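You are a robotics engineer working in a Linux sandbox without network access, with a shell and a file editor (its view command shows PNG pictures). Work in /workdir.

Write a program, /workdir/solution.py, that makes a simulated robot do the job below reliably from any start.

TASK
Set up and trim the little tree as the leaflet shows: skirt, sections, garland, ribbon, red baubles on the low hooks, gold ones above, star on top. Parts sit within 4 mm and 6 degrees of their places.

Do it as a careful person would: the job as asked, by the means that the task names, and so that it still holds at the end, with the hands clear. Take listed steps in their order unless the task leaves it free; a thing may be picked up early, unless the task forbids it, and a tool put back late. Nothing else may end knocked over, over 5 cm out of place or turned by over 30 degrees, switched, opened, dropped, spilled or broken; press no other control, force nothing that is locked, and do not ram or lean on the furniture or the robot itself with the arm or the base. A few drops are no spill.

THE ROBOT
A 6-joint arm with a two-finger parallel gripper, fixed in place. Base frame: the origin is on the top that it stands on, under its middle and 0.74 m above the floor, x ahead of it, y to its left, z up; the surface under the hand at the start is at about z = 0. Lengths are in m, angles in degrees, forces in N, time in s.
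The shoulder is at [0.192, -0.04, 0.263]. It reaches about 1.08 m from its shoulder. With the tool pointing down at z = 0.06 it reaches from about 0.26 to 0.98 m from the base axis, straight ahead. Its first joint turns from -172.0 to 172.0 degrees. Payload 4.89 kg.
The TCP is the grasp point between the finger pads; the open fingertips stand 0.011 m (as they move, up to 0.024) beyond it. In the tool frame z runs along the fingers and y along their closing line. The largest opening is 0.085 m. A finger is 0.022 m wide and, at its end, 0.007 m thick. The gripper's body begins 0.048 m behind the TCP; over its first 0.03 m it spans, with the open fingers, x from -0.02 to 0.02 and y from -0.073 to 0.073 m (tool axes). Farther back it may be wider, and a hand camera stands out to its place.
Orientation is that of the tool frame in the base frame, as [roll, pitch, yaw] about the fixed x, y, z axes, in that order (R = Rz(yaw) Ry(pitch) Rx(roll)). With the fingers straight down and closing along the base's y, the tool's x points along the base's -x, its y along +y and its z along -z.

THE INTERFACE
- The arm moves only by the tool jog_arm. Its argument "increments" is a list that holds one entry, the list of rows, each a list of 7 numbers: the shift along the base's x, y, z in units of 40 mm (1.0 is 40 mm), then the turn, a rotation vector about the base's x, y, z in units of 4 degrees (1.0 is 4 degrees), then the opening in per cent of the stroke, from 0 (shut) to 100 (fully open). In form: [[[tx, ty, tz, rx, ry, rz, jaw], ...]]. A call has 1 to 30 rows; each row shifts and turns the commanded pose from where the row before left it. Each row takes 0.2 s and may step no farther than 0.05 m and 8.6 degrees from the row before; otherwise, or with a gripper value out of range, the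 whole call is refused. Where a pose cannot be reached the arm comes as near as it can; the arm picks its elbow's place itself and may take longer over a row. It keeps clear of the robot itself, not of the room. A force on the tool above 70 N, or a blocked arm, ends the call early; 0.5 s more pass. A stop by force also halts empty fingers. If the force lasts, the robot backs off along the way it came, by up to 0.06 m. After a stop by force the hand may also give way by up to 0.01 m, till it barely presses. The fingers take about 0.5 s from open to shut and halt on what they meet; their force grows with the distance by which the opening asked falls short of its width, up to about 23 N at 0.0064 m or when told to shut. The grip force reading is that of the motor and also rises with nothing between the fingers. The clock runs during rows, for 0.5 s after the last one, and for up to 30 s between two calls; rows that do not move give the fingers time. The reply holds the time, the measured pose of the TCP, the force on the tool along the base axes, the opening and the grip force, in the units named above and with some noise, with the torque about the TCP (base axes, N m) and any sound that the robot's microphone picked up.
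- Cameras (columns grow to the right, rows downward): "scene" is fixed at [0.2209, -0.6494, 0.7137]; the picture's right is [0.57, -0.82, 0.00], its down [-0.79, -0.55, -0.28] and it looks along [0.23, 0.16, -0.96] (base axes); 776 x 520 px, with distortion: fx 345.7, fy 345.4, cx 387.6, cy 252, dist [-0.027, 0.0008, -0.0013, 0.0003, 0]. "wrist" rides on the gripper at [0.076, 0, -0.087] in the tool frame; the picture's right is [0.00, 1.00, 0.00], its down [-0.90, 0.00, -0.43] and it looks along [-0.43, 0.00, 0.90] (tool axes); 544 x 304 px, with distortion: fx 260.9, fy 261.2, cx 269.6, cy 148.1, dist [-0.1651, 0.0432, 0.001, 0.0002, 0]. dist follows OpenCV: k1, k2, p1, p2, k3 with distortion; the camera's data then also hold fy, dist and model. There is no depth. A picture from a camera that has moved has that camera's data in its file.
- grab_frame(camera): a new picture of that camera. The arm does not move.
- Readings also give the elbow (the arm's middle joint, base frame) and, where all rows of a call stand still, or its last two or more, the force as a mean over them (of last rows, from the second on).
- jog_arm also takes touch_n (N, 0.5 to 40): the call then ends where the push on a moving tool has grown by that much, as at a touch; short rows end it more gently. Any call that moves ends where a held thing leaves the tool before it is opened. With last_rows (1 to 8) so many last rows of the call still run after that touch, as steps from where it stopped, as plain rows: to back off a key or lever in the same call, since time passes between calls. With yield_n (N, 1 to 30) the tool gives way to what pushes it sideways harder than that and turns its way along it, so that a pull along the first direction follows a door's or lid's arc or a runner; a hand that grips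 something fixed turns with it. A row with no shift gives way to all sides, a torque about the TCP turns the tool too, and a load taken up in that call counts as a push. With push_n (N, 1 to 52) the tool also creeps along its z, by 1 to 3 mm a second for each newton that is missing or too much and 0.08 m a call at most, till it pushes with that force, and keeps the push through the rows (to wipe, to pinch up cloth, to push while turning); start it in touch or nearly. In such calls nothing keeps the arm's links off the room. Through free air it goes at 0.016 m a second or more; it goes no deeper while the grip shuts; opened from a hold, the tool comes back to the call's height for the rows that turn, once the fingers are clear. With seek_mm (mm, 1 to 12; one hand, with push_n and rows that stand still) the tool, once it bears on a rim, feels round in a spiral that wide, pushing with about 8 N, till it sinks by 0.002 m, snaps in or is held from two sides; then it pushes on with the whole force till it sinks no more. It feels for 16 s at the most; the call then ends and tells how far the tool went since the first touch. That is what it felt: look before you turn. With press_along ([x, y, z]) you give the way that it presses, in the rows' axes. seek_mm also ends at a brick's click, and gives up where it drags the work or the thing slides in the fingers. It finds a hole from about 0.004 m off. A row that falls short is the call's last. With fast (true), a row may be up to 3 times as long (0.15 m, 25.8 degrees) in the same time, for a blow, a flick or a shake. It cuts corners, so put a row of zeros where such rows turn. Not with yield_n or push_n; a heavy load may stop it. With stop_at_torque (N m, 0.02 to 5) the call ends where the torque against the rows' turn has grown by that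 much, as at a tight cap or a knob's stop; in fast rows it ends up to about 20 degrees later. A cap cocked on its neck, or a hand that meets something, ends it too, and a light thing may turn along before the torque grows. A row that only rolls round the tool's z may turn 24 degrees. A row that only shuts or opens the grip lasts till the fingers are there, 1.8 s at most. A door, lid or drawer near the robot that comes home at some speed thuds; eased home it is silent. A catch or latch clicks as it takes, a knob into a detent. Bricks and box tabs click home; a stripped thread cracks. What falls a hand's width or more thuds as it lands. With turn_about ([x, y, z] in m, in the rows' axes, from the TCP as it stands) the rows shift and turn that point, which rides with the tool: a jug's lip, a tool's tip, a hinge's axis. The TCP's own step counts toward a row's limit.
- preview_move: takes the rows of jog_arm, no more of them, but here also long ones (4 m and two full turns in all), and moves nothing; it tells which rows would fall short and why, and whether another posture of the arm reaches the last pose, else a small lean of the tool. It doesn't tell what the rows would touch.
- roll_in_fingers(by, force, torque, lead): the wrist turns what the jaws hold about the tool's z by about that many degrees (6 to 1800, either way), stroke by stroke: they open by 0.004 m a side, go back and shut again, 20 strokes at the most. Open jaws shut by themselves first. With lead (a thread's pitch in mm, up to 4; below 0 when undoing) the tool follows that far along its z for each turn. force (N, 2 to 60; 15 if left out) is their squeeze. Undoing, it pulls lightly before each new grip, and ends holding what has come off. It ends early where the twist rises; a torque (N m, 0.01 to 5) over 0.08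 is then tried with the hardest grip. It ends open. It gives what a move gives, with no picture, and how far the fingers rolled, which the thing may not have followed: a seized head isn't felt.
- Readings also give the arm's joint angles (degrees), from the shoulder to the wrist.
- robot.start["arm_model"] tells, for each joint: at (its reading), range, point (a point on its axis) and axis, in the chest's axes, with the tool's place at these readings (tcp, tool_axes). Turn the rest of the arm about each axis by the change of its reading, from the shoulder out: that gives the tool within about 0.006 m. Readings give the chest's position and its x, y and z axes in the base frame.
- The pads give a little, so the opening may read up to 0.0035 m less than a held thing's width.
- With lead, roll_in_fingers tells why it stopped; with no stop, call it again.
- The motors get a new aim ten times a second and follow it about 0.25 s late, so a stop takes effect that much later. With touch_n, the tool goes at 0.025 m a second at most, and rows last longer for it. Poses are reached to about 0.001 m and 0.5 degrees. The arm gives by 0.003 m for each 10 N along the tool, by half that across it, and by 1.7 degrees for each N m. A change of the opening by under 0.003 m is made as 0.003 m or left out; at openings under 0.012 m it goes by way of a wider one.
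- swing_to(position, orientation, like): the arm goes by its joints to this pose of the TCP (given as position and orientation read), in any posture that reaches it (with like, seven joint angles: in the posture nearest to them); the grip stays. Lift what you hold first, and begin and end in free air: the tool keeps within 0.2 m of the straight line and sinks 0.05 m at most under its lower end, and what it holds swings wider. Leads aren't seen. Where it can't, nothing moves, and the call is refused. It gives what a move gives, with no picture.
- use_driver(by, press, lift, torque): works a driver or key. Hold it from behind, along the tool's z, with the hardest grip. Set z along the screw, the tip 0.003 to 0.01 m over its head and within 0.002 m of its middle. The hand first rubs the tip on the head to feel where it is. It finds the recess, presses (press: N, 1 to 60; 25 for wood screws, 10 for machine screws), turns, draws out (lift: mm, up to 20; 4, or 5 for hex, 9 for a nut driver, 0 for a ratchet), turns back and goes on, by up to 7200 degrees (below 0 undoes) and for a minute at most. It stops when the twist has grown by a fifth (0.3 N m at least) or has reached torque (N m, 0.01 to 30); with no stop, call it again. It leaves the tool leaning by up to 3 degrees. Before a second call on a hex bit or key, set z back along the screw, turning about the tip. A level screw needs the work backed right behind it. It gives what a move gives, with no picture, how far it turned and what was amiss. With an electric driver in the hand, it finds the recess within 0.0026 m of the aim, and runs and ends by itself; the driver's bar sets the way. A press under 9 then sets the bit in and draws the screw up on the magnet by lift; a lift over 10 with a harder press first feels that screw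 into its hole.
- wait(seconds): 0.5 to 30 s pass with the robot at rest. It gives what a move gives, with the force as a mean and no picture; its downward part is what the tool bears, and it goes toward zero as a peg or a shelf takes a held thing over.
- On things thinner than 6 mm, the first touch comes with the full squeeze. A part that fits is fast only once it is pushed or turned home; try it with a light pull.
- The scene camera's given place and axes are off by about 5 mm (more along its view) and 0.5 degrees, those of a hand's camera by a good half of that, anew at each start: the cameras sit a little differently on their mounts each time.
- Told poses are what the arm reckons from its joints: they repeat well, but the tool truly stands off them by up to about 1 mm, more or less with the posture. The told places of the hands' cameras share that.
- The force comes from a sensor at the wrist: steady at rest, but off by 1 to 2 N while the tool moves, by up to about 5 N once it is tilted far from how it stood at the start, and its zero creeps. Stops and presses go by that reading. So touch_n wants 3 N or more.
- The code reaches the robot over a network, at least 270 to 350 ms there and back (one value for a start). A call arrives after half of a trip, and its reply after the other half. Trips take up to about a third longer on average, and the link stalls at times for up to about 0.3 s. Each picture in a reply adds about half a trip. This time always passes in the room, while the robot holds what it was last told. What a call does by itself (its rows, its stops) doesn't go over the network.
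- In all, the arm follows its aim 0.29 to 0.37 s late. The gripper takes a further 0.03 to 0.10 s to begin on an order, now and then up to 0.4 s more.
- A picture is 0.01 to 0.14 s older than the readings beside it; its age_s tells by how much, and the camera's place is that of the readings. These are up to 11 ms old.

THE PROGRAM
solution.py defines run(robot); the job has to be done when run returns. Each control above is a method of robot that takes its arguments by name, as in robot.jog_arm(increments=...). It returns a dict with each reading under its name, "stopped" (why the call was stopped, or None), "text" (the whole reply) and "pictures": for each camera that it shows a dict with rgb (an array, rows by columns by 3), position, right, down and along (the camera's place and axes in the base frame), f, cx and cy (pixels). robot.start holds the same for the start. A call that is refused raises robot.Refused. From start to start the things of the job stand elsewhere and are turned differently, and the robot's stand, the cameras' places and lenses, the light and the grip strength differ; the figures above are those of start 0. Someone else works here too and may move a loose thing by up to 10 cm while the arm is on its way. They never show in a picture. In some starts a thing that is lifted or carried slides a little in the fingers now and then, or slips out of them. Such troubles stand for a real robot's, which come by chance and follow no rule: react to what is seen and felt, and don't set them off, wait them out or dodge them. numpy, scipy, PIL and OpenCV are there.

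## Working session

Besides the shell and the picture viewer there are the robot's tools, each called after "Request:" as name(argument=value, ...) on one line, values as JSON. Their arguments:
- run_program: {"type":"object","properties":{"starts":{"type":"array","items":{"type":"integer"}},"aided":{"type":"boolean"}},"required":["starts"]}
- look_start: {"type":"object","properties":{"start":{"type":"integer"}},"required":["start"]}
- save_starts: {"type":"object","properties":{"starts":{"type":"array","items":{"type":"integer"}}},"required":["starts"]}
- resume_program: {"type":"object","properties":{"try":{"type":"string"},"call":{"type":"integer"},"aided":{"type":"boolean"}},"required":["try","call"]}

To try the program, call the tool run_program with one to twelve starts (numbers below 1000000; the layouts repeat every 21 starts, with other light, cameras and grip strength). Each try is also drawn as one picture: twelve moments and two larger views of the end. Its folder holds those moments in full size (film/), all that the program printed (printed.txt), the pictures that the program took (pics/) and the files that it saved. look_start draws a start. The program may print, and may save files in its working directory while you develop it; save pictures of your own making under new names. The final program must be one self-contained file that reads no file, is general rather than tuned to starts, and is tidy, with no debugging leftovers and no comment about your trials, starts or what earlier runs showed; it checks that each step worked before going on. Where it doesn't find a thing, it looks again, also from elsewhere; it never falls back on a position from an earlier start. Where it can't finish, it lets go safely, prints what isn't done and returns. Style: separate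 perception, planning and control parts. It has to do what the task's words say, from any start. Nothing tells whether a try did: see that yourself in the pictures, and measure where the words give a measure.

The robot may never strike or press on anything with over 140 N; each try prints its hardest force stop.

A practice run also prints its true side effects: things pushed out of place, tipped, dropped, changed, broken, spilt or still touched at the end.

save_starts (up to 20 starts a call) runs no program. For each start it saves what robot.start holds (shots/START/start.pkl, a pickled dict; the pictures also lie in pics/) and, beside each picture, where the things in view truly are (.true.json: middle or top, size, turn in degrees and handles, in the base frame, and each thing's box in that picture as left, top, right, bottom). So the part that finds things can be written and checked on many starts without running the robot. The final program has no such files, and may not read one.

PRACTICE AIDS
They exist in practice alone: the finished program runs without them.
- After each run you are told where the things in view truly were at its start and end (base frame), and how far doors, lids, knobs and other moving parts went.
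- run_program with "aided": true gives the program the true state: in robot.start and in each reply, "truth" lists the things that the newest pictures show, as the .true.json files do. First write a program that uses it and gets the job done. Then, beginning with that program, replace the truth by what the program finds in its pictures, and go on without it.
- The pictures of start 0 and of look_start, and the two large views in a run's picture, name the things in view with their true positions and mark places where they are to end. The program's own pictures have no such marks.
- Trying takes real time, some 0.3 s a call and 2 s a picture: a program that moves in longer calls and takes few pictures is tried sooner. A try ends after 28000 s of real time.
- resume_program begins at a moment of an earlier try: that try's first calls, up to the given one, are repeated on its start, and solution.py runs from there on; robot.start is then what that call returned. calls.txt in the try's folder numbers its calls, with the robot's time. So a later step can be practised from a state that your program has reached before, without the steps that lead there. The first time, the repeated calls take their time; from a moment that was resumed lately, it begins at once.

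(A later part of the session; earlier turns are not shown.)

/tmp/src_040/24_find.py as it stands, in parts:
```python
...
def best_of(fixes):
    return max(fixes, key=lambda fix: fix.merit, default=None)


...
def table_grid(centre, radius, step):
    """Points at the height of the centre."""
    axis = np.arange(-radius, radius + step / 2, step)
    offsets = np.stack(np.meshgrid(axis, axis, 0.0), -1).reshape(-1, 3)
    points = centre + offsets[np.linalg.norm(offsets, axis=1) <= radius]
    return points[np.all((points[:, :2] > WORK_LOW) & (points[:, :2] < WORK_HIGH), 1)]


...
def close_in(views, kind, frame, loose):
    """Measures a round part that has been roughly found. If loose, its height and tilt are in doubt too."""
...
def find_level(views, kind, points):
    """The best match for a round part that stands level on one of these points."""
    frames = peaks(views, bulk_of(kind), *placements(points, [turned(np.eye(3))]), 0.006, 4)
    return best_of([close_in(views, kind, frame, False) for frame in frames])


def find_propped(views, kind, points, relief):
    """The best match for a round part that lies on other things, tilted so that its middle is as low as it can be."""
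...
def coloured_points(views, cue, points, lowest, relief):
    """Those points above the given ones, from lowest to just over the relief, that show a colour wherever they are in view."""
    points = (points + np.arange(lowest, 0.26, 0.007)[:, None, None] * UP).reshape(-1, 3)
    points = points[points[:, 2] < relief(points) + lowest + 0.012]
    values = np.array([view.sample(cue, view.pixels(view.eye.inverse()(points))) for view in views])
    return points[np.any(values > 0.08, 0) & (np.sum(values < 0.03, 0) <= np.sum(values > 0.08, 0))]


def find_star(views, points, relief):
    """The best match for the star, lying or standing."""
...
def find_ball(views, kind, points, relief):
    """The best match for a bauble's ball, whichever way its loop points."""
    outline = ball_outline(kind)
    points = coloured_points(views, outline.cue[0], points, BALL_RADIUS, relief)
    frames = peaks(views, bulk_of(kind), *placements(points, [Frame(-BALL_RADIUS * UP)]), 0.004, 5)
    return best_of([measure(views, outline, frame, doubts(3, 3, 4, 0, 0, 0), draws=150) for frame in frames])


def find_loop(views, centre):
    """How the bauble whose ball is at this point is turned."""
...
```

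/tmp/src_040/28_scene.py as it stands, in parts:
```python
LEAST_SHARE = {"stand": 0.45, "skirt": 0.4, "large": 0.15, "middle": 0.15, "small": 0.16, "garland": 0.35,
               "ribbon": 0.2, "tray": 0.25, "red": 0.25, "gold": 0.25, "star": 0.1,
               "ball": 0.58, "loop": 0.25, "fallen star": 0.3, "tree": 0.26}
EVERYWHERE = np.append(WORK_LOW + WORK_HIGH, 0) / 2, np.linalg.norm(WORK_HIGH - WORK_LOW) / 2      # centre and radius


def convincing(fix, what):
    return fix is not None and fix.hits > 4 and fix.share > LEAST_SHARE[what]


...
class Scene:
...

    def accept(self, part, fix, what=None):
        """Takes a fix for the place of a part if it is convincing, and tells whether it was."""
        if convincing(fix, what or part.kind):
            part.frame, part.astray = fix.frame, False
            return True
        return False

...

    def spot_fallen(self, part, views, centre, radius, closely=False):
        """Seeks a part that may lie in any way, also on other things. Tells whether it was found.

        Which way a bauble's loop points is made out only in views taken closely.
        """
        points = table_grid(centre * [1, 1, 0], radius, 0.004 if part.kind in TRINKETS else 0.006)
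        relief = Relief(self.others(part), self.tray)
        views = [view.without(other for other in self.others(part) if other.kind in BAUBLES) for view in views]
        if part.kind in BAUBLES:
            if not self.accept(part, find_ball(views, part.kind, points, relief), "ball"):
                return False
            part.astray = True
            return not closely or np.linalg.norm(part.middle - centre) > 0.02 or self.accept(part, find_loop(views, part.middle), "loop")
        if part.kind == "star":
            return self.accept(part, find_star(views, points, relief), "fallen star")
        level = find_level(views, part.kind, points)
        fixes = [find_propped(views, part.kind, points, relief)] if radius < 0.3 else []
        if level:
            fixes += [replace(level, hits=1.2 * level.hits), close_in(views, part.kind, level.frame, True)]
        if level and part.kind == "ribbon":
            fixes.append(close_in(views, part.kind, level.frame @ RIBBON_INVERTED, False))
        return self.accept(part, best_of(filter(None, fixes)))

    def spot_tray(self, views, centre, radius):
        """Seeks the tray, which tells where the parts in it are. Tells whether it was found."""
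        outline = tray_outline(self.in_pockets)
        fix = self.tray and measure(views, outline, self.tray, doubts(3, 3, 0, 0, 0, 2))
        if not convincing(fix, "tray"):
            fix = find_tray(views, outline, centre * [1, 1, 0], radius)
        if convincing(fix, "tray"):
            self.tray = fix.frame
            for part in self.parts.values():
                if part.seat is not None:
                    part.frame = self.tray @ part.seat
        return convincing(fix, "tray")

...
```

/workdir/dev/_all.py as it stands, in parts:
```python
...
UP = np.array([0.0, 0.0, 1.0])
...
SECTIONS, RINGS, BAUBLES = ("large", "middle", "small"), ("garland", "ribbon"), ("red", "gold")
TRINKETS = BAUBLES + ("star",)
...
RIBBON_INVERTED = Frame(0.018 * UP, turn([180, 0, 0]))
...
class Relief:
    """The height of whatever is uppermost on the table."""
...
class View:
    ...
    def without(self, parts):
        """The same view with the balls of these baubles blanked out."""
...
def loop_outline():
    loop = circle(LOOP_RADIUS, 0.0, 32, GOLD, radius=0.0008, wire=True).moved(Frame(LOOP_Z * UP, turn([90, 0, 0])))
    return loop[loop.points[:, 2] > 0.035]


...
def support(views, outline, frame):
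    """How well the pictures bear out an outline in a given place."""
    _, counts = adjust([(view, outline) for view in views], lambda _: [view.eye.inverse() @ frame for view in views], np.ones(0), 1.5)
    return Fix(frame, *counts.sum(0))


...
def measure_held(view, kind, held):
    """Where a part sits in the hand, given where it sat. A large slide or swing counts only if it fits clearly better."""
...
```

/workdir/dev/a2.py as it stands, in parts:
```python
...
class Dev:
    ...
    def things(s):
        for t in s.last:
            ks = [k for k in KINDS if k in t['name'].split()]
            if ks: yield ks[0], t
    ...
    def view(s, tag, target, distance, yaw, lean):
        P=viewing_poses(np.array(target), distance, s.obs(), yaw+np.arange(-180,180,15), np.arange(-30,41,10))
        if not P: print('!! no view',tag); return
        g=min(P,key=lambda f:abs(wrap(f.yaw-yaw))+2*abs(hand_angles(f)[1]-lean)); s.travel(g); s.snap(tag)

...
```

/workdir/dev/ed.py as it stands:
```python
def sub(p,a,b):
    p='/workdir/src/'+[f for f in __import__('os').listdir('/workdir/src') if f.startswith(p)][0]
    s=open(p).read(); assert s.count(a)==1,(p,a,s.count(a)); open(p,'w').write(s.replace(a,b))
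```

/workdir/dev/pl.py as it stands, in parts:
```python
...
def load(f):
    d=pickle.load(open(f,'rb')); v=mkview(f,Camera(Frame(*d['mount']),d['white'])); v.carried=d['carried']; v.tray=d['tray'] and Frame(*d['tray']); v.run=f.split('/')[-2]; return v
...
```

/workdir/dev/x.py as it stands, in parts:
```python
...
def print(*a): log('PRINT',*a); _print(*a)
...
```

```bash
cd /workdir; cp -r src /tmp/src_043; grep -h "fix loop" runs/03[3-9]*/log.txt runs/04*/log.txt | awk '{print $3,$4,$(NF-1),$NF}' | sort | tr '\n' ';'; echo; grep -h "fix fallen star" runs/03[3-9]*/log.txt runs/04*/log.txt | sed -e 's/\[.*err/err/' | awk '{$1=$2=$3="";print}' | sort | tr '\n' ';'; echo;  grep -h "fix ball" runs/03[3-9]*/log.txt runs/04*/log.txt | sed -e 's/\[.*err/err/' -e 's/tilt.*//' | awk '{$1=$2="";print}' | sort | tr '\n' ';'; cat dev/lib.py
```

```text
!!NO 0.13/36 tilt 87/15;!!NO 0.14/13 tilt 80/15;!!NO 0.15/12 tilt 80/15;!!NO 0.15/30 tilt 72/15;!!NO 0.15/68 tilt 50/15;!!NO 0.16/12 tilt 80/15;!!NO 0.16/75 tilt 121/15;!!NO 0.17/15 tilt 81/15;!!NO 0.19/51 tilt 20/15;!!NO 0.19/51 tilt 21/15;!!NO 0.19/69 tilt 56/15;!!NO 0.20/13 tilt 79/15;!!NO 0.21/50 tilt 20/15;!!NO 0.21/50 tilt 21/15;!!NO 0.23/49 tilt 16/15;!!NO 0.25/48 tilt 16/15;!!NO 0.25/48 tilt 21/15;!!NO 0.25/49 tilt 21/15;None  loop None;None  loop None;None  loop None;None  loop None;None  loop None;None  loop None;None  loop None;None  loop None;None  loop None;None  loop None;None  loop None;None  loop None;None  loop None;OK 0.26/39 tilt 34/22;OK 0.26/75 tilt 104/5;OK 0.29/48 tilt 16/15;OK 0.30/21 tilt 21/29;OK 0.33/31 tilt 13/18;OK 0.34/75 tilt 94/95;OK 0.35/22 tilt 50/38;OK 0.35/75 tilt 94/95;OK 0.35/75 tilt 95/95;OK 0.36/13 tilt 57/95;OK 0.36/75 tilt 154/2;OK 0.36/75 tilt 95/95;OK 0.37/67 tilt 22/23;OK 0.37/67 tilt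 3/4;OK 0.39/75 tilt 95/95;OK 0.40/44 tilt 72/73;OK 0.40/55 tilt 12/13;OK 0.40/75 tilt 103/100;OK 0.41/47 tilt 5/5;OK 0.42/75 tilt 109/109;OK 0.42/75 tilt 11/11;OK 0.42/75 tilt 95/95;OK 0.42/75 tilt 97/1;OK 0.43/75 tilt 2/2;OK 0.44/75 tilt 124/125;OK 0.44/75 tilt 96/95;OK 0.45/75 tilt 108/106;OK 0.46/62 tilt 6/1;OK 0.46/75 tilt 109/108;OK 0.46/75 tilt 15/15;OK 0.46/75 tilt 9/10;OK 0.47/75 tilt 26/25;OK 0.48/67 tilt 7/7;OK 0.49/70 tilt 7/7;OK 0.49/75 tilt 0/0;OK 0.49/75 tilt 1/0;OK 0.49/75 tilt 1/0;OK 0.49/75 tilt 110/109;OK 0.49/75 tilt 94/95;OK 0.50/75 tilt 0/1;OK 0.50/75 tilt 1/0;OK 0.50/75 tilt 1/0;OK 0.50/75 tilt 1/0;OK 0.50/75 tilt 107/106;OK 0.51/29 tilt 2/0;OK 0.51/75 tilt 1/0;OK 0.51/75 tilt 1/0;OK 0.52/75 tilt 1/0;OK 0.52/75 tilt 103/103;OK 0.53/62 tilt 85/83;OK 0.53/75 tilt 108/109;OK 0.53/75 tilt 110/109;OK 0.53/75 tilt 18/19;OK 0.54/75 tilt 2/0;OK 0.55/75 tilt 1/1;OK 0.56/75 tilt 1/0;OK 0.56/75 tilt 105/105;OK 0.56/75 tilt 108/109;OK 0.56/75 tilt 89/89;OK 0.57/75 tilt 107/107;OK 0.57/75 tilt 19/19;OK 0.58/45 tilt 61/61;OK 0.58/69 tilt 14/14;OK 0.58/70 tilt 6/6;OK 0.58/75 tilt 109/109;OK 0.63/75 tilt 14/14;OK 0.63/75 tilt 30/30;OK 0.64/75 tilt 109/109;OK 0.65/71 tilt 17/17;OK 0.65/75 tilt 109/109;OK 0.66/75 tilt 106/106;OK 0.68/58 tilt 14/14;OK 0.68/75 tilt 102/102;OK 0.68/75 tilt 4/3;OK 0.70/61 tilt 6/6;OK 0.72/75 tilt 9/9;OK 0.72/75 tilt 98/99;OK 0.73/75 tilt 78/77;OK 0.74/75 tilt 107/109;OK 0.74/75 tilt 94/95;OK 0.75/75 tilt 109/108;OK 0.78/75 tilt 107/106;OK 0.78/75 tilt 108/109;OK 0.79/75 tilt 107/109;OK 0.79/75 tilt 109/109;OK 0.79/75 tilt 109/109;OK 0.80/75 tilt 108/108;
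   !!NO 0.07/171 err -141 37 -4 y68 tilt 84/94;   !!NO 0.21/60 err 212 -120 55 y13 tilt 14/87;   !!NO 0.22/89 err 321 -187 27 y-0 tilt 88/87;   !!NO 0.23/50 err 247 -184 163 y-23 tilt 100/87;   !!NO 0.26/63 err 8 5 5 y-4 tilt 87/87;   OK 0.31/83 err 243 -241 6 y14 tilt 96/87;   OK 0.45/193 err 1 -0 0 y1 tilt 0/0;   OK 0.50/188 err -0 1 -0 y0 tilt 0/0;   OK 0.53/170 err 0 -0 -0 y0 tilt 0/0;   OK 0.53/172 err -1 -2 -2 y-1 tilt 95/95;   OK 0.55/174 err 0 -1 -1 y0 tilt 94/94;   OK 0.55/174 err 0 -1 -1 y0 tilt 95/94;   OK 0.59/138 err 0 -1 -1 y-1 tilt 94/94;   OK 0.62/58 err 1 -2 -4 y-1 tilt 93/94;
  !!NO 0.14/80 err 21 -97 36;  !!NO 0.15/80 err 17 -86 25;  !!NO 0.15/80 err 18 -87 25;  !!NO 0.16/80 err 26 -83 24;  !!NO 0.16/80 err 28 -78 22;  !!NO 0.16/94 err 26 -113 9;  !!NO 0.17/68 err 22 -89 29;  !!NO 0.18/80 err 23 -92 19;  !!NO 0.19/120 err 27 -98 22;  !!NO 0.19/80 err 20 -89 19;  !!NO 0.20/66 err 21 -91 19;  !!NO 0.21/68 err 20 -91 20;  !!NO 0.21/85 err 28 -104 11;  !!NO 0.22/80 err 28 -71 12;  !!NO 0.23/120 err 34 -106 10;  !!NO 0.23/80 err 31 -100 7;  !!NO 0.24/78 err 33 -144 10;  !!NO 0.24/80 err 33 -73 14;  !!NO 0.24/80 err 33 -73 15;  !!NO 0.25/117 err 37 -102 7;  !!NO 0.27/120 err 44 -117 3;  !!NO 0.28/120 err 42 -104 1;  !!NO 0.28/80 err 36 -89 3;  !!NO 0.28/80 err 45 -101 -4;  !!NO 0.28/80 err 45 -105 2;  !!NO 0.28/80 err 45 -92 3;  !!NO 0.29/80 err 45 -94 -3;  !!NO 0.30/69 err 27 -115 36;  !!NO 0.30/70 err 44 -100 -3;  !!NO 0.30/78 err 46 -101 -4;  !!NO 0.30/80 err 45 -101 -4;  !!NO 0.31/28 err 55 -17 73;  !!NO 0.31/78 err 51 -115 -5;  !!NO 0.31/80 err 45 -94 -4;  !!NO 0.32/120 err 47 -109 -5;  !!NO 0.32/71 err 55 -126 -6;  !!NO 0.32/80 err 12 -89 -8;  !!NO 0.32/80 err 45 -101 -4;  !!NO 0.32/80 err 46 -94 -3;  !!NO 0.32/80 err 50 -85 -6;  !!NO 0.33/40 err 58 -115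 -4;  !!NO 0.33/80 err 46 -101 -4;  !!NO 0.33/80 err 51 -86 -6;  !!NO 0.34/40 err 43 -80 -3;  !!NO 0.34/40 err 82 -127 -2;  !!NO 0.35/120 err 50 -109 -5;  !!NO 0.35/80 err 23 -88 -3;  !!NO 0.36/115 err -1 -1 -3;  !!NO 0.36/49 err 37 -36 22;  !!NO 0.36/74 err 55 -112 -9;  !!NO 0.36/80 err 24 -86 -7;  !!NO 0.36/80 err 37 -94 54;  !!NO 0.37/120 err 51 -115 -5;  !!NO 0.37/62 err 49 -192 -8;  !!NO 0.37/63 err 50 -192 -9;  !!NO 0.37/63 err 53 -116 -7;  !!NO 0.37/65 err 58 -120 -12;  !!NO 0.37/67 err 27 -114 34;  !!NO 0.37/67 err 58 -115 -13;  !!NO 0.37/72 err 55 -112 -9;  !!NO 0.37/80 err 10 -103 -11;  !!NO 0.38/120 err 0 -0 -2;  !!NO 0.38/120 err 30 -120 17;  !!NO 0.38/120 err 50 -115 -5;  !!NO 0.38/40 err 60 6 -1;  !!NO 0.38/64 err 55 -118 -9;  !!NO 0.38/68 err 55 -112 -8;  !!NO 0.39/40 err 32 -72 -10;  !!NO 0.39/40 err 35 -86 11;  !!NO 0.39/40 err 59 -53 11;  !!NO 0.39/62 err 49 -192 -10;  !!NO 0.40/120 err 54 -98 -6;  !!NO 0.40/40 err 83 -131 -2;  !!NO 0.40/62 err 49 -191 -10;  !!NO 0.40/67 err 27 -114 36;  !!NO 0.40/80 err 109 -151 20;  !!NO 0.40/80 err 30 -81 -16;  !!NO 0.40/80 err 63 -141 -6;  !!NO 0.41/120 err 57 -127 -10;  !!NO 0.41/40 err 35 -65 -3;  !!NO 0.41/40 err 66 5 -3;  !!NO 0.41/62 err 50 -191 -11;  !!NO 0.41/62 err 62 -137 -13;  !!NO 0.41/67 err 50 -192 -10;  !!NO 0.42/40 err 48 -21 23;  !!NO 0.42/62 err 97 -104 1;  !!NO 0.42/80 err 19 -93 -12;  !!NO 0.42/80 err 19 -93 -12;  !!NO 0.42/80 err 19 -94 -13;  !!NO 0.42/80 err 55 -121 -10;  !!NO 0.43/120 err -0 2 -3;  !!NO 0.43/40 err 36 -65 -2;  !!NO 0.43/40 err 50 -48 3;  !!NO 0.43/40 err 99 -116 21;  !!NO 0.43/53 err 52 -50 -1;  !!NO 0.43/58 err 50 -191 -11;  !!NO 0.43/61 err 107 -108 -3;  !!NO 0.43/62 err 55 -195 -9;  !!NO 0.44/120 err 0 -2 -1;  !!NO 0.44/120 err 55 -120 -11;  !!NO 0.44/40 err 86 -72 -7;  !!NO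 0.44/46 err 1 -1 -1;  !!NO 0.44/48 err 48 -45 8;  !!NO 0.44/56 err 46 -201 1;  !!NO 0.44/61 err 82 -203 -4;  !!NO 0.44/68 err 93 -106 4;  !!NO 0.45/58 err 63 -196 -10;  !!NO 0.45/71 err 59 -200 -4;  !!NO 0.46/120 err -0 -1 -0;  !!NO 0.46/120 err -0 -1 -1;  !!NO 0.46/120 err -0 -1 -3;  !!NO 0.46/120 err -1 -1 -2;  !!NO 0.46/120 err 0 -0 -2;  !!NO 0.46/120 err 0 0 -3;  !!NO 0.46/120 err 1 -1 -0;  !!NO 0.46/40 err 57 -52 -6;  !!NO 0.46/40 err 99 -51 -6;  !!NO 0.46/56 err 63 -198 -9;  !!NO 0.46/71 err 55 -195 -9;  !!NO 0.47/120 err -0 -2 0;  !!NO 0.47/120 err -0 2 -3;  !!NO 0.47/120 err -1 1 -3;  !!NO 0.47/120 err 0 1 -3;  !!NO 0.47/120 err 1 2 -0;  !!NO 0.47/40 err 47 -45 7;  !!NO 0.47/40 err 51 -49 2;  !!NO 0.47/40 err 52 -48 1;  !!NO 0.47/45 err 51 -48 2;  !!NO 0.47/52 err 63 -196 -10;  !!NO 0.48/116 err -0 3 -1;  !!NO 0.48/117 err -2 3 -3;  !!NO 0.48/120 err -0 -2 0;  !!NO 0.48/120 err -0 1 -0;  !!NO 0.48/120 err 0 -0 0;  !!NO 0.48/120 err 1 -0 -2;  !!NO 0.48/40 err 57 -35 -7;  !!NO 0.48/80 err 50 -109 -5;  !!NO 0.49/116 err -0 1 -3;  !!NO 0.49/116 err -0 3 -1;  !!NO 0.49/117 err -0 -0 -1;  !!NO 0.49/118 err -2 3 -3;  !!NO 0.49/120 err -0 1 -1;  !!NO 0.49/120 err -1 -1 -3;  !!NO 0.49/120 err 0 -0 -3;  !!NO 0.49/120 err 0 -1 0;  !!NO 0.49/120 err 0 1 -2;  !!NO 0.49/40 err 59 -40 -2;  !!NO 0.49/47 err 52 -48 2;  !!NO 0.49/80 err 1 4 6;  !!NO 0.50/117 err -0 1 -1;  !!NO 0.50/120 err -0 1 -1;  !!NO 0.50/120 err -0 1 -1;  !!NO 0.50/120 err 0 -0 -1;  !!NO 0.50/120 err 0 -1 -0;  !!NO 0.50/120 err 0 -1 -0;  !!NO 0.51/118 err -0 1 -0;  !!NO 0.51/120 err -0 -0 -3;  !!NO 0.51/120 err -0 -1 -1;  !!NO 0.51/120 err -0 -1 -3;  !!NO 0.51/120 err -0 2 -3;  !!NO 0.51/120 err -1 -0 -2;  !!NO 0.51/120 err -1 -1 -3;  !!NO 0.51/120 err -1 -1 -3;  !!NO 0.51/120 err -1 0 3;  !!NO 0.51/120 err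 -1 2 -0;  !!NO 0.51/120 err 0 -1 -0;  !!NO 0.51/120 err 0 -1 -0;  !!NO 0.51/120 err 0 -1 -2;  !!NO 0.51/120 err 0 1 -1;  !!NO 0.51/40 err 43 -51 0;  !!NO 0.51/56 err 63 -198 -8;  !!NO 0.52/117 err -1 1 -1;  !!NO 0.52/117 err -2 3 -3;  !!NO 0.52/120 err -0 1 -3;  !!NO 0.52/120 err -1 0 -3;  !!NO 0.52/120 err 0 1 -3;  !!NO 0.52/120 err 1 -0 -2;  !!NO 0.52/80 err -0 -0 -7;  !!NO 0.53/102 err 101 -27 -10;  !!NO 0.53/109 err 0 -1 -1;  !!NO 0.53/112 err -0 -0 -1;  !!NO 0.53/117 err -0 1 -1;  !!NO 0.53/119 err -0 -1 -1;  !!NO 0.53/120 err -0 -0 -3;  !!NO 0.53/120 err -0 -1 -1;  !!NO 0.53/120 err -1 -0 -2;  !!NO 0.53/120 err -1 0 0;  !!NO 0.53/120 err -1 2 -2;  !!NO 0.53/120 err 0 -2 -1;  !!NO 0.53/120 err 0 -2 -1;  !!NO 0.53/80 err -1 -1 -2;  !!NO 0.54/114 err -1 -1 -2;  !!NO 0.54/117 err -1 2 -1;  !!NO 0.54/118 err -0 1 -1;  !!NO 0.54/118 err -0 1 -1;  !!NO 0.54/120 err -0 2 -1;  !!NO 0.54/120 err 0 1 -1;  !!NO 0.54/120 err 0 1 0;  !!NO 0.54/31 err 63 -236 4;  !!NO 0.54/35 err -79 -113 3;  !!NO 0.54/40 err 36 -61 -4;  !!NO 0.54/80 err 2 2 -1;  !!NO 0.55/112 err -1 -1 -2;  !!NO 0.55/112 err 42 -66 -12;  !!NO 0.55/116 err -0 1 -0;  !!NO 0.55/116 err -1 1 -1;  !!NO 0.55/120 err -0 -0 -0;  !!NO 0.55/120 err 0 2 -1;  !!NO 0.55/80 err -2 0 -3;  !!NO 0.55/80 err 1 -2 -2;  !!NO 0.55/80 err 2 4 1;  !!NO 0.56/114 err 0 -2 0;  !!NO 0.56/117 err -1 2 -1;  !!NO 0.56/120 err -0 -1 -2;  !!NO 0.56/120 err -0 0 -3;  !!NO 0.56/80 err -1 -7 -13;  !!NO 0.56/80 err 0 -0 -4;  !!NO 0.57/120 err 0 1 -1;  !!NO 0.57/80 err -0 0 -2;  !!NO 0.57/80 err -0 2 -5;  !!NO 0.57/80 err -1 1 -6;  !!NO 0.57/80 err -2 3 -9;  !!NO 0.57/80 err 0 2 -5;  !!NO 0.57/80 err 1 -1 -4;  !!NO 0.57/80 err 1 -2 -1;  !!NO 0.58/80 err 0 -2 -2;  !!NO 0.58/80 err 3 -1 -1;  None;  None;  OK 0.58/120 err -1 2 -2;  OK 0.58/74 err 0 -0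 -0;  OK 0.58/80 err -3 -3 -9;  OK 0.58/80 err -3 1 -6;  OK 0.58/80 err -3 1 -8;  OK 0.58/80 err 1 1 -4;  OK 0.58/80 err 2 -2 -1;  OK 0.59/120 err -0 -0 -0;  OK 0.59/37 err -102 -106 -5;  OK 0.59/80 err -3 1 -7;  OK 0.59/80 err -4 1 -8;  OK 0.59/80 err -6 1 -10;  OK 0.59/80 err 1 -1 -3;  OK 0.60/31 err -93 -115 -2;  OK 0.60/37 err -83 -113 2;  OK 0.60/41 err -72 -117 5;  OK 0.60/80 err -1 0 -2;  OK 0.60/80 err -1 2 -7;  OK 0.60/80 err -1 4 0;  OK 0.60/80 err -2 -0 -3;  OK 0.60/80 err -2 3 -8;  OK 0.61/31 err -96 -117 -2;  OK 0.61/38 err -77 -116 4;  OK 0.61/39 err -79 -115 1;  OK 0.61/80 err -2 -1 -6;  OK 0.61/80 err -2 2 -8;  OK 0.61/80 err -2 3 -9;  OK 0.61/80 err -4 2 -9;  OK 0.61/80 err -4 3 -8;  OK 0.61/80 err -5 3 -9;  OK 0.62/29 err -84 -107 2;  OK 0.62/34 err -108 -107 -6;  OK 0.62/36 err -76 -117 2;  OK 0.62/37 err -81 -116 2;  OK 0.62/37 err -88 -115 0;  OK 0.62/37 err -93 -117 -1;  OK 0.62/80 err -1 1 -6;  OK 0.62/80 err -1 2 -7;  OK 0.62/80 err -1 2 -8;  OK 0.62/80 err -2 2 -7;  OK 0.62/80 err -2 2 -8;  OK 0.62/80 err -2 3 -8;  OK 0.62/80 err -3 3 -5;  OK 0.62/80 err -4 0 -8;  OK 0.62/80 err -4 1 -6;  OK 0.62/80 err 2 -2 -2;  OK 0.62/80 err 2 -3 -1;  OK 0.62/80 err 3 1 -5;  OK 0.63/39 err -107 -108 -6;  OK 0.63/80 err -0 -0 -2;  OK 0.63/80 err -0 -1 -5;  OK 0.63/80 err -1 1 -7;  OK 0.63/80 err -1 2 -7;  OK 0.63/80 err -1 2 -7;  OK 0.63/80 err -1 2 -8;  OK 0.63/80 err -2 1 -7;  OK 0.63/80 err -2 3 -8;  OK 0.63/80 err -3 1 -7;  OK 0.63/80 err 1 -2 -2;  OK 0.64/120 err 1 1 -1;  OK 0.64/120 err 3 -2 0;  OK 0.64/19 err 7 -6 22;  OK 0.64/31 err -72 -114 5;  OK 0.64/35 err -104 -120 -3;  OK 0.64/37 err -68 -114 6;  OK 0.64/40 err -3 21 -21;  OK 0.64/70 err -1 -1 -9;  OK 0.64/80 err -1 2 -8;  OK 0.64/80 err -1 3 -6;  OK 0.64/80 err 1 1 -5;  OK 0.64/80 err 1 1 -5;  OK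 0.65/120 err 2 -1 -0;  OK 0.65/23 err 65 20 2;  OK 0.65/26 err -80 -112 4;  OK 0.65/32 err -79 -113 3;  OK 0.65/33 err -108 -108 -6;  OK 0.65/33 err -79 -114 2;  OK 0.65/34 err -75 -112 4;  OK 0.65/35 err -77 -116 4;  OK 0.65/35 err -97 -118 -2;  OK 0.65/39 err -107 -117 -5;  OK 0.65/42 err 2 3 -2;  OK 0.65/80 err -1 -0 -5;  OK 0.65/80 err -1 2 -7;  OK 0.65/80 err -2 0 -6;  OK 0.65/80 err 1 -2 -2;  OK 0.65/80 err 1 0 -5;  OK 0.66/120 err -1 -6 1;  OK 0.66/35 err -96 -116 -0;  OK 0.66/36 err -96 -118 -1;  OK 0.66/80 err -1 2 -6;  OK 0.66/80 err -1 2 -7;  OK 0.66/80 err -1 2 -8;  OK 0.66/80 err -1 2 -8;  OK 0.66/80 err -2 1 -6;  OK 0.66/80 err -2 3 -9;  OK 0.66/80 err -4 1 -9;  OK 0.67/120 err 2 -2 1;  OK 0.67/120 err 9 2 21;  OK 0.67/35 err -75 -113 3;  OK 0.67/35 err -92 -117 -1;  OK 0.67/36 err -87 -114 1;  OK 0.67/71 err -0 0 -3;  OK 0.67/80 err -1 2 -6;  OK 0.67/80 err -1 2 -7;  OK 0.67/80 err -1 2 -8;  OK 0.67/80 err -2 -0 -7;  OK 0.67/80 err -3 -2 -9;  OK 0.68/116 err 9 2 22;  OK 0.68/120 err -2 -0 -0;  OK 0.68/34 err -84 -115 1;  OK 0.68/37 err -79 -116 3;  OK 0.68/38 err -84 -117 1;  OK 0.68/80 err -0 -0 -2;  OK 0.69/120 err 3 -14 15;  OK 0.69/23 err -1 -0 -2;  OK 0.69/27 err -73 -114 5;  OK 0.69/27 err -80 -110 4;  OK 0.69/31 err -108 -120 -5;  OK 0.69/31 err -111 -118 -6;  OK 0.69/34 err -82 -113 2;  OK 0.69/37 err -68 -113 6;  OK 0.70/30 err -101 -118 -3;  OK 0.70/30 err -103 -107 -5;  OK 0.70/32 err -107 -107 -6;  OK 0.70/37 err -74 -116 5;  OK 0.71/120 err 14 7 11;  OK 0.71/120 err 15 1 19;  OK 0.71/120 err 4 -3 1;  OK 0.71/120 err 6 -5 1;  OK 0.72/120 err 11 8 15;  OK 0.72/35 err -73 -116 4;  OK 0.72/36 err -83 -115 2;  OK 0.73/109 err 15 1 19;  OK 0.73/26 err -105 -119 -2;  OK 0.73/28 err -76 -123 6;  OK 0.73/29 err -93 -117 -1;  OK 0.73/32 err -84 -117 3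;  OK 0.73/40 err -9 13 18;  OK 0.73/80 err -2 -1 -7;  OK 0.74/120 err 12 -2 17;  OK 0.74/24 err -1 -0 -2;  OK 0.74/24 err 145 -132 94;  OK 0.74/31 err -111 -110 -7;  OK 0.75/120 err -13 -6 18;  OK 0.75/120 err -5 -13 18;  OK 0.75/120 err 1 1 -0;  OK 0.75/80 err 3 -2 -1;  OK 0.76/120 err 7 12 15;  OK 0.76/33 err -73 -114 5;  OK 0.77/120 err -10 5 7;  OK 0.77/120 err -13 -3 18;  OK 0.77/120 err -14 0 18;  OK 0.77/120 err 14 1 18;  OK 0.77/120 err 8 11 15;  OK 0.77/18 err -40 1 -18;  OK 0.77/22 err -1 -0 -2;  OK 0.77/31 err -74 -117 4;  OK 0.77/34 err -68 -113 6;  OK 0.78/120 err 10 8 15;  OK 0.78/23 err -0 -1 -2;  OK 0.78/37 err -69 -114 7;  OK 0.78/45 err -10 8 12;  OK 0.78/48 err -10 8 12;  OK 0.78/80 err 4 -14 16;  OK 0.79/20 err -3 1 -3;  OK 0.79/80 err 3 -2 -0;  OK 0.80/110 err -13 -6 17;  OK 0.80/120 err -0 0 -1;  OK 0.80/120 err -8 11 17;  OK 0.80/24 err -1 -1 -2;  OK 0.80/80 err 3 -2 -0;  OK 0.80/80 err 3 -3 0;  OK 0.81/120 err -11 -3 18;  OK 0.81/120 err -11 5 7;  OK 0.81/120 err -12 -6 18;  OK 0.81/120 err -3 -3 1;  OK 0.81/120 err -5 -13 18;  OK 0.81/120 err -8 11 18;  OK 0.81/120 err 3 -2 0;  OK 0.81/120 err 4 -14 15;  OK 0.81/14 err -4 2 -2;  OK 0.81/24 err -1 -0 -2;  OK 0.81/80 err 3 -2 -1;  OK 0.82/120 err -0 0 -1;  OK 0.82/120 err -1 -0 -0;  OK 0.82/120 err -1 -0 -1;  OK 0.82/120 err -1 0 -0;  OK 0.82/120 err -1 0 -0;  OK 0.82/120 err -7 11 17;  OK 0.82/120 err 0 -2 -1;  OK 0.82/120 err 2 -2 0;  OK 0.82/18 err -20 1 -10;  OK 0.82/23 err -1 -0 -2;  OK 0.82/23 err -2 -1 -2;  OK 0.82/32 err -68 -114 6;  OK 0.82/32 err -78 -116 5;  OK 0.83/116 err -12 -6 18;  OK 0.83/120 err -0 -0 -1;  OK 0.83/120 err -1 0 -0;  OK 0.83/120 err -1 0 -0;  OK 0.83/120 err -2 -13 18;  OK 0.83/120 err -3 -1 -0;  OK 0.83/120 err -5 -0 1;  OK 0.83/120 err 1 -0 0;  OK 0.83/120 err 2 -2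 -0;  OK 0.83/120 err 2 -2 -0;  OK 0.83/120 err 2 -2 -0;  OK 0.83/120 err 2 -2 -0;  OK 0.83/120 err 2 -2 0;  OK 0.83/28 err -92 -117 -1;  OK 0.83/80 err 3 -2 -1;  OK 0.83/80 err 3 -2 -1;  OK 0.83/80 err 3 -2 -1;  OK 0.83/80 err 3 -2 -1;  OK 0.83/80 err 3 -2 -1;  OK 0.83/80 err 3 -2 -1;  OK 0.83/80 err 3 -3 -1;  OK 0.83/80 err 3 -3 -1;  OK 0.84/120 err -0 -0 -0;  OK 0.84/120 err -0 0 -0;  OK 0.84/120 err -1 0 -0;  OK 0.84/120 err -1 0 -1;  OK 0.84/120 err 2 -2 -0;  OK 0.84/120 err 2 -2 -0;  OK 0.84/120 err 2 -2 -0;  OK 0.84/120 err 2 -2 0;  OK 0.84/120 err 2 -2 0;  OK 0.84/120 err 2 -2 0;  OK 0.84/120 err 2 -2 0;  OK 0.84/120 err 2 -2 0;  OK 0.84/120 err 2 -2 0;  OK 0.84/120 err 2 -2 0;  OK 0.84/120 err 2 -2 0;  OK 0.84/120 err 2 -2 0;  OK 0.84/120 err 2 -2 0;  OK 0.84/120 err 2 -2 1;  OK 0.84/120 err 2 1 -0;  OK 0.84/120 err 4 -11 10;  OK 0.84/23 err -1 -0 -2;  OK 0.84/80 err 2 -2 -1;  OK 0.84/80 err 3 -2 -0;  OK 0.84/80 err 3 -2 -0;  OK 0.84/80 err 3 -2 -0;  OK 0.84/80 err 3 -2 -1;  OK 0.84/80 err 3 -2 -1;  OK 0.84/80 err 3 -2 -1;  OK 0.84/80 err 3 -2 -1;  OK 0.84/80 err 3 -2 -1;  OK 0.84/80 err 3 -2 -1;  OK 0.84/80 err 3 -2 -1;  OK 0.84/80 err 3 -2 -1;  OK 0.84/80 err 3 -2 -1;  OK 0.84/80 err 3 -2 -1;  OK 0.84/80 err 3 -2 -2;  OK 0.84/80 err 3 12 18;  OK 0.85/120 err -1 0 -0;  OK 0.85/120 err -2 -0 -1;  OK 0.85/120 err -2 -0 1;  OK 0.85/120 err -2 -2 -0;  OK 0.85/120 err -3 -2 0;  OK 0.85/120 err 2 -2 0;  OK 0.85/120 err 2 -2 0;  OK 0.85/120 err 2 -2 0;  OK 0.85/120 err 2 -2 0;  OK 0.85/120 err 2 -2 0;  OK 0.85/120 err 2 -2 0;  OK 0.85/120 err 2 -2 0;  OK 0.85/120 err 2 -2 0;  OK 0.85/120 err 2 -2 0;  OK 0.85/80 err 3 -2 -1;  OK 0.86/120 err 13 3 17;  OK 0.86/120 err 2 -2 1;  OK 0.86/120 err 2 0 -0;  OK 0.86/120 err 3 -3 0;  OK 0.86/120 err 4 -3 0;  OK 0.86/120 err 5 -2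 0;  OK 0.86/120 err 7 -3 2;  OK 0.86/23 err -1 -1 -2;  OK 0.86/80 err 3 -2 -1;  OK 0.87/120 err -2 -4 1;  OK 0.87/120 err -6 -14 15;  OK 0.87/120 err 3 -2 0;  OK 0.87/120 err 4 -11 10;  OK 0.87/14 err -4 2 -2;  OK 0.87/15 err -20 2 -8;  OK 0.87/80 err 2 -2 -1;  OK 0.88/120 err -1 -4 1;  OK 0.88/120 err -15 -2 14;  OK 0.88/120 err -6 -14 15;  OK 0.88/120 err 3 2 -0;  OK 0.88/120 err 7 -3 1;  OK 0.88/19 err -108 -120 -4;  OK 0.90/20 err -79 -112 5;  OK 0.91/120 err 9 -5 3;  OK 0.91/87 err 7 -13 15;  OK 0.92/113 err -11 7 18;  OK 0.92/115 err -12 -6 17;  OK 0.92/120 err 12 3 14;  OK 0.93/108 err 6 -12 17;  OK 0.93/120 err -14 1 18;  OK 0.93/71 err -14 5 18;  OK 0.93/80 err 7 -13 15;  OK 0.94/120 err -14 -5 14;  OK 0.94/120 err 1 13 18;  OK 0.94/120 err 12 3 15;  OK 0.94/120 err 6 -12 18;  OK 0.94/99 err -12 -4 18;  OK 0.95/106 err -4 13 18;  OK 0.95/120 err -15 -3 14;  OK 0.95/120 err -15 -3 14;  OK 0.95/120 err 3 13 17;  OK 0.96/114 err -13 -5 18;  OK 0.96/120 err -11 7 18;  OK 0.96/120 err -12 -6 17;  OK 0.96/120 err -13 -5 18;  OK 0.96/120 err -14 4 17;  OK 0.97/120 err -14 1 18;  OK 0.97/120 err -14 2 18;  OK 0.97/120 err -4 12 18;  OK 0.97/120 err 2 13 18;  OK 0.98/120 err -15 -3 15;  OK 0.98/120 err -15 -4 14;  OK 0.99/120 err -14 2 18;import glob
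_src=''.join(open(f).read() for f in sorted(glob.glob('/workdir/src/*.py')))
exec(compile(_src,'/workdir/dev/_all.py','exec'))
open('/workdir/dev/_all.py','w').write(_src)
np.set_printoptions(precision=4,suppress=True,linewidth=200)
import json,pickle
from scipy import optimize
def truth_parts(T):
    P={}; n={'red':0,'gold':0}
    for t in T:
        nm=t['name']
        if 'holder' in nm: continue
        k=[k for k in ('stand','skirt','large','middle','small','garland','ribbon','star','red','gold') if k in nm.split()][0]
        c=np.array(t['centre']); kind=k
        z={'large':0.0465,'middle':0.0435,'small':0.0495,'garland':0.005}.get(k,t['size'][2]/2)
        if k in n: n[k]+=1; k=k+' '+str(n[k])
        P[k]=Part(k,kind,upright(c-z*UP,t['yaw']))
    return P
def layout(i):
    T=json.load(open(f'/workdir/shots/{i}/pics/000_scene.true.json'))['things']
    P=truth_parts(T); s=P['star'].frame
    tray=upright(s.p-s.R@TRAY_STAR,s.yaw)
    P={k:v for k,v in P.items() if v.kind not in BAUBLES}
    for kind in BAUBLES:
        for j,seat in enumerate(POCKETS[4*(kind=='gold'):][:4]):
            nm=f'{kind} {j+1}'; P[nm]=Part(nm,kind,tray@upright(seat))
    return P,tray
```

```bash
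cd /workdir; cat > /tmp/t8.py <<'E'
exec(open('/workdir/dev/pl.py').read())
out=[]
for f in sorted(glob.glob('runs/04[023]*/p*_take_gauge.pkl')):
    if '_red_' not in f and '_gold_' not in f: continue
    v=load(f); kind=v.carried.split()[0]
    fix=measure_held(v,kind,v.held)
    s=support([v],loop_outline(),v.hand@fix.frame)
    out.append((s.share,s.sought,fix.share,v.run,v.name))
out.sort()
for o in out[:22]: print('%.2f/%.0f all %.2f %s %s'%o)
print(len(out),np.percentile([o[0] for o in out],[10,25,50,75]))
E
python3 /tmp/t8.py; grep -nE "NOTE|PRINT|grip " runs/043_start101/log.txt | sed -e 's/  */ /g' | cut -c1-120 | tail -32
```

```text
0.00/0 all 0.64 043_start103 p135_gold_take_gauge
0.00/0 all 0.76 043_start101 p144_gold_take_gauge
0.09/20 all 0.51 043_start101 p082_red_take_gauge
0.10/13 all 0.36 040_start92 p085_gold_take_gauge
0.14/23 all 0.54 043_start97 p081_red_take_gauge
0.14/24 all 0.29 040_start88 p089_gold_take_gauge
0.14/2 all 0.90 042_start94 p105_red_take_gauge
0.17/12 all 0.31 040_start91 p120_gold_take_gauge
0.22/14 all 0.46 040_start90 p083_gold_take_gauge
0.23/18 all 0.65 043_start96 p085_red_take_gauge
0.23/14 all 0.37 043_start97 p105_gold_take_gauge
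0.24/21 all 0.62 042_start94 p059_red_take_gauge
0.26/14 all 0.70 043_start99 p095_red_take_gauge
0.29/21 all 0.51 042_start94 p053_red_take_gauge
0.34/21 all 0.54 043_start99 p101_gold_take_gauge
0.35/25 all 0.56 043_start103 p075_red_take_gauge
0.37/25 all 0.48 043_start99 p090_red_take_gauge
0.37/25 all 0.54 042_start94 p127_gold_take_gauge
0.38/22 all 0.46 042_start94 p145_gold_take_gauge
0.38/25 all 0.48 043_start103 p112_gold_take_gauge
0.39/23 all 0.53 042_start95 p116_gold_take_gauge
0.39/21 all 0.63 043_start99 p047_red_take_gauge
194 [0.3826 0.4602 0.6365 0.7118]
167:NOTE slip at [ 0.2307 -0.3853 0.1597] from [ 0.2502 -0.3825 0.0052]
168:PRINT Trouble: the red bauble 2 slipped out of the fingers.
187: grip red bauble 1 [90. 33. 0.] world [-172. 33. -0.]
206: grip red bauble 4 [-90. 33. -0.] world [ 8. 33. 0.]
225: grip red bauble 3 [-75. 49. -0.] world [23. 49. 0.]
242: grip red bauble 2 [-75. 49. -0.] world [-31. -4. -23.]
269:PRINT Trouble: the red bauble 2 is not in its place.
286: grip red bauble 2 None
287:NOTE shift red bauble 2
288: grip red bauble 2 None
289: grip red bauble 2 [ 30. -2. -115.] world [ 98. -41. 0.]
308: grip red bauble 2 [-93. 44. -9.] world [ 82. -65. 0.]
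321:NOTE lean -3.3 err 1 -1 -2 y-4 tilt 0/1
331: grip gold bauble 2 [-90. 33. -0.] world [ 8. 33. 0.]
339:NOTE drop gold bauble 2 0.65 [ 0.1725 -0.4084 0.167 ] tree [ 0.376 -0.514]
341:NOTE slip at [ 0.1811 -0.4017 0.1985] from [ 0.204 -0.3895 0.0052]
342:PRINT Trouble: the gold bauble 2 slipped out of the fingers.
361: grip gold bauble 1 [90. 26. -0.] world [-172. 26. 0.]
380: grip gold bauble 3 [-90. 33. -0.] world [ 8. 33. 0.]
399: grip gold bauble 4 [-120. 49. 0.] world [-22. 49. 0.]
416: grip gold bauble 2 None
417:NOTE shift gold bauble 2
418: grip gold bauble 2 None
419: grip gold bauble 2 [ 65. 5. -111.] world [-163. -13. -8.]
438: grip gold bauble 2 [ 12. -63. 27.] world [90. 33. -0.]
467:NOTE lean -3.2 err -1 -0 -0 y1 tilt 0/1
490: grip star [ -0. -15. 0.] world [ 98. -15. 0.]
498:NOTE drop star 0.47 [ 0.271 -0.3718 0.1856] tree [ 0.376 -0.514]
500:NOTE slip at [ 0.2763 -0.3756 0.2174] from [ 0.208 -0.2478 0.01 ]
501:PRINT Trouble: the star slipped out of the fingers.
546: grip star [ 0. 30. -0.] world [155. 30. -0.]
562:PRINT The tree is set up and trimmed.
```

```bash
cd /workdir; cat > /tmp/e1.py <<'E'
exec(open('/workdir/dev/ed.py').read())
# --- perception ---
sub('28','''def convincing(fix, what):
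    return fix is not None and fix.hits > 4 and fix.share > LEAST_SHARE[what]
''','''def convincing(fix, what, strictness=1.0):
    return fix is not None and fix.hits > LEAST_HITS.get(what, 4) * strictness and fix.share > LEAST_SHARE[what] * strictness
''')
sub('28','''"ball": 0.58, "loop": 0.25, "fallen star": 0.3, "tree": 0.26}
''','''"ball": 0.58, "loop": 0.25, "fallen star": 0.35, "tree": 0.26}
LEAST_HITS = {"ball": 20, "loop": 9}
''')
sub('28','''    def accept(self, part, fix, what=None):
        """Takes a fix for the place of a part if it is convincing, and tells whether it was."""
        if convincing(fix, what or part.kind):
''','''    def accept(self, part, fix, what=None, strictness=1.0):
        """Takes a fix for the place of a part if it is convincing, and tells whether it was."""
        if convincing(fix, what or part.kind, strictness):
''')
a=open('/workdir/src/28_scene.py').read()
old=a[a.index('    def spot_fallen('):a.index('    def spot_tray(')]
sub('28',old,'''    def find_fallen(self, part, views, centre, radius, ruled_out=()):
        """The best match for a part that may lie in any way, also on other things. Of a bauble only the ball is sought."""
        points = table_grid(centre * [1, 1, 0], radius, 0.004 if part.kind in TRINKETS else 0.006)
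        for place in ruled_out:
            points = points[np.linalg.norm((points - place)[:, :2], axis=1) > 0.025]
        others = self.others(part)
        relief = Relief(others, self.tray)
        if part.kind in TRINKETS:
            ground = Relief([other for other in others if other.frame.p[2] < 0.003], self.tray)
            points[:, 2] = ground(points)
            return find_star(views, points, relief) if part.kind == "star" else find_ball(views, part.kind, points, relief)
        level = find_level(views, part.kind, points)
        fixes = [find_propped(views, part.kind, points, relief)] if radius < 0.3 else []
        if level:
            fixes += [replace(level, hits=1.2 * level.hits), close_in(views, part.kind, level.frame, True)]
        if level and part.kind == "ribbon":
            fixes.append(close_in(views, part.kind, level.frame @ RIBBON_INVERTED, False))
        return best_of(filter(None, fixes))

    def spot_fallen(self, part, views, centre, radius, ruled_out=None):
        """Seeks a part that may lie in any way. Tells whether it was found.

        With places that are ruled out, the views are from afar: a rough likeness will do, and the part stays astray.
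        """
        views = [view.without(other for other in self.others(part) if other.kind in BAUBLES) for view in views]
        what = "ball" if part.kind in BAUBLES else "fallen star" if part.kind == "star" else part.kind
        closely = ruled_out is None
        if not self.accept(part, self.find_fallen(part, views, centre, radius, ruled_out or ()), what, 1.0 if closely else 0.7):
            return False
        part.astray = not closely or np.linalg.norm(part.middle - centre) > 0.02
        if part.kind in BAUBLES and not part.astray:
            part.astray = True
            return self.accept(part, find_loop(views, part.middle), "loop")
        return True

''')
sub('24','''    points = (points + np.arange(lowest, 0.26, 0.007)[:, None, None] * UP).reshape(-1, 3)
''','''    points = (points + np.arange(lowest - 0.004, 0.26, 0.007).clip(lowest)[:, None, None] * UP).reshape(-1, 3)
''') if 0 else None
E
grep -n "def coloured_points" -A8 src/24_find.py | head -12; cat dev/t_loop.py | head -30; ls dev
```

```text
125:def coloured_points(views, cue, points, lowest, relief):
126-    """Those points above the given ones, from lowest to just over the relief, that show a colour wherever they are in view."""
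127-    points = (points + np.arange(lowest, 0.26, 0.007)[:, None, None] * UP).reshape(-1, 3)
128-    points = points[points[:, 2] < relief(points) + lowest + 0.012]
129-    values = np.array([view.sample(cue, view.pixels(view.eye.inverse()(points))) for view in views])
130-    return points[np.any(values > 0.08, 0) & (np.sum(values < 0.03, 0) <= np.sum(values > 0.08, 0))]
131-
132-
133-def find_star(views, points, relief):
exec(open('/workdir/dev/pl.py').read())
import re,os
def cases():
  out=[]
  for lg in sorted(glob.glob('/workdir/runs/0[234]*/log.txt')):
    L=open(lg).read().split('\n'); run=lg.split('/')[-2]
    for i,l in enumerate(L):
        if 'fix loop' in l and 'fix ball OK' in L[i-1]:
            pics=[m[1] for m in (re.search(r'# (p\d+)_',x) for x in L[max(0,i-4):i]) if m]
            c=np.array([float(x) for x in re.search(r'\[(.*?)\]',L[i-1])[1].split()])+0.014*UP
            if len(pics)==3: out.append((run,pics,c))
  return out
def views_of(run,pics,c):
    V=[load(glob.glob(f'/workdir/runs/{run}/{p}_*')[0]) for p in pics]
    oth=[p for p in V[0].parts.values() if p.kind in BAUBLES and p.frame is not None and np.linalg.norm(p.middle-c)>0.02]
    T=[t for v in V for t in v.truth if 'mini' in t['name']]
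    return [v.without(oth) for v in V],min(T,key=lambda t:np.linalg.norm(t['centre']-c)) if T else None
def report(f,t): return '%4.1f/%2d e%4.1f'%(f.hits,f.sought,1000*np.linalg.norm(f.frame(0.028*UP)-t['centre'])) if f else 'None          '
_all.py
a1.py
a2.py
base.py
drop.py
e1.py
e2.py
e3.py
e4.py
e5.py
e6.py
e7.py
e8.py
e9.py
ed.py
gauge.pkl
geo.py
lib.py
mk.sh
mock.py
mounts.pkl
off.py
pl.py
rect.py
rs.py
self.pkl
sheet.py
state.py
sum.sh
t.py
t1.py
t2.py
t_cost.py
t_gauge.py
t_loop.py
t_meas.py
t_plan.py
t_plan2.py
t_prev.py
t_sec.py
t_self.py
t_self2.py
t_self3.py
t_self4.py
t_self5.py
t_star.py
tr.py
x.py
y.py
```

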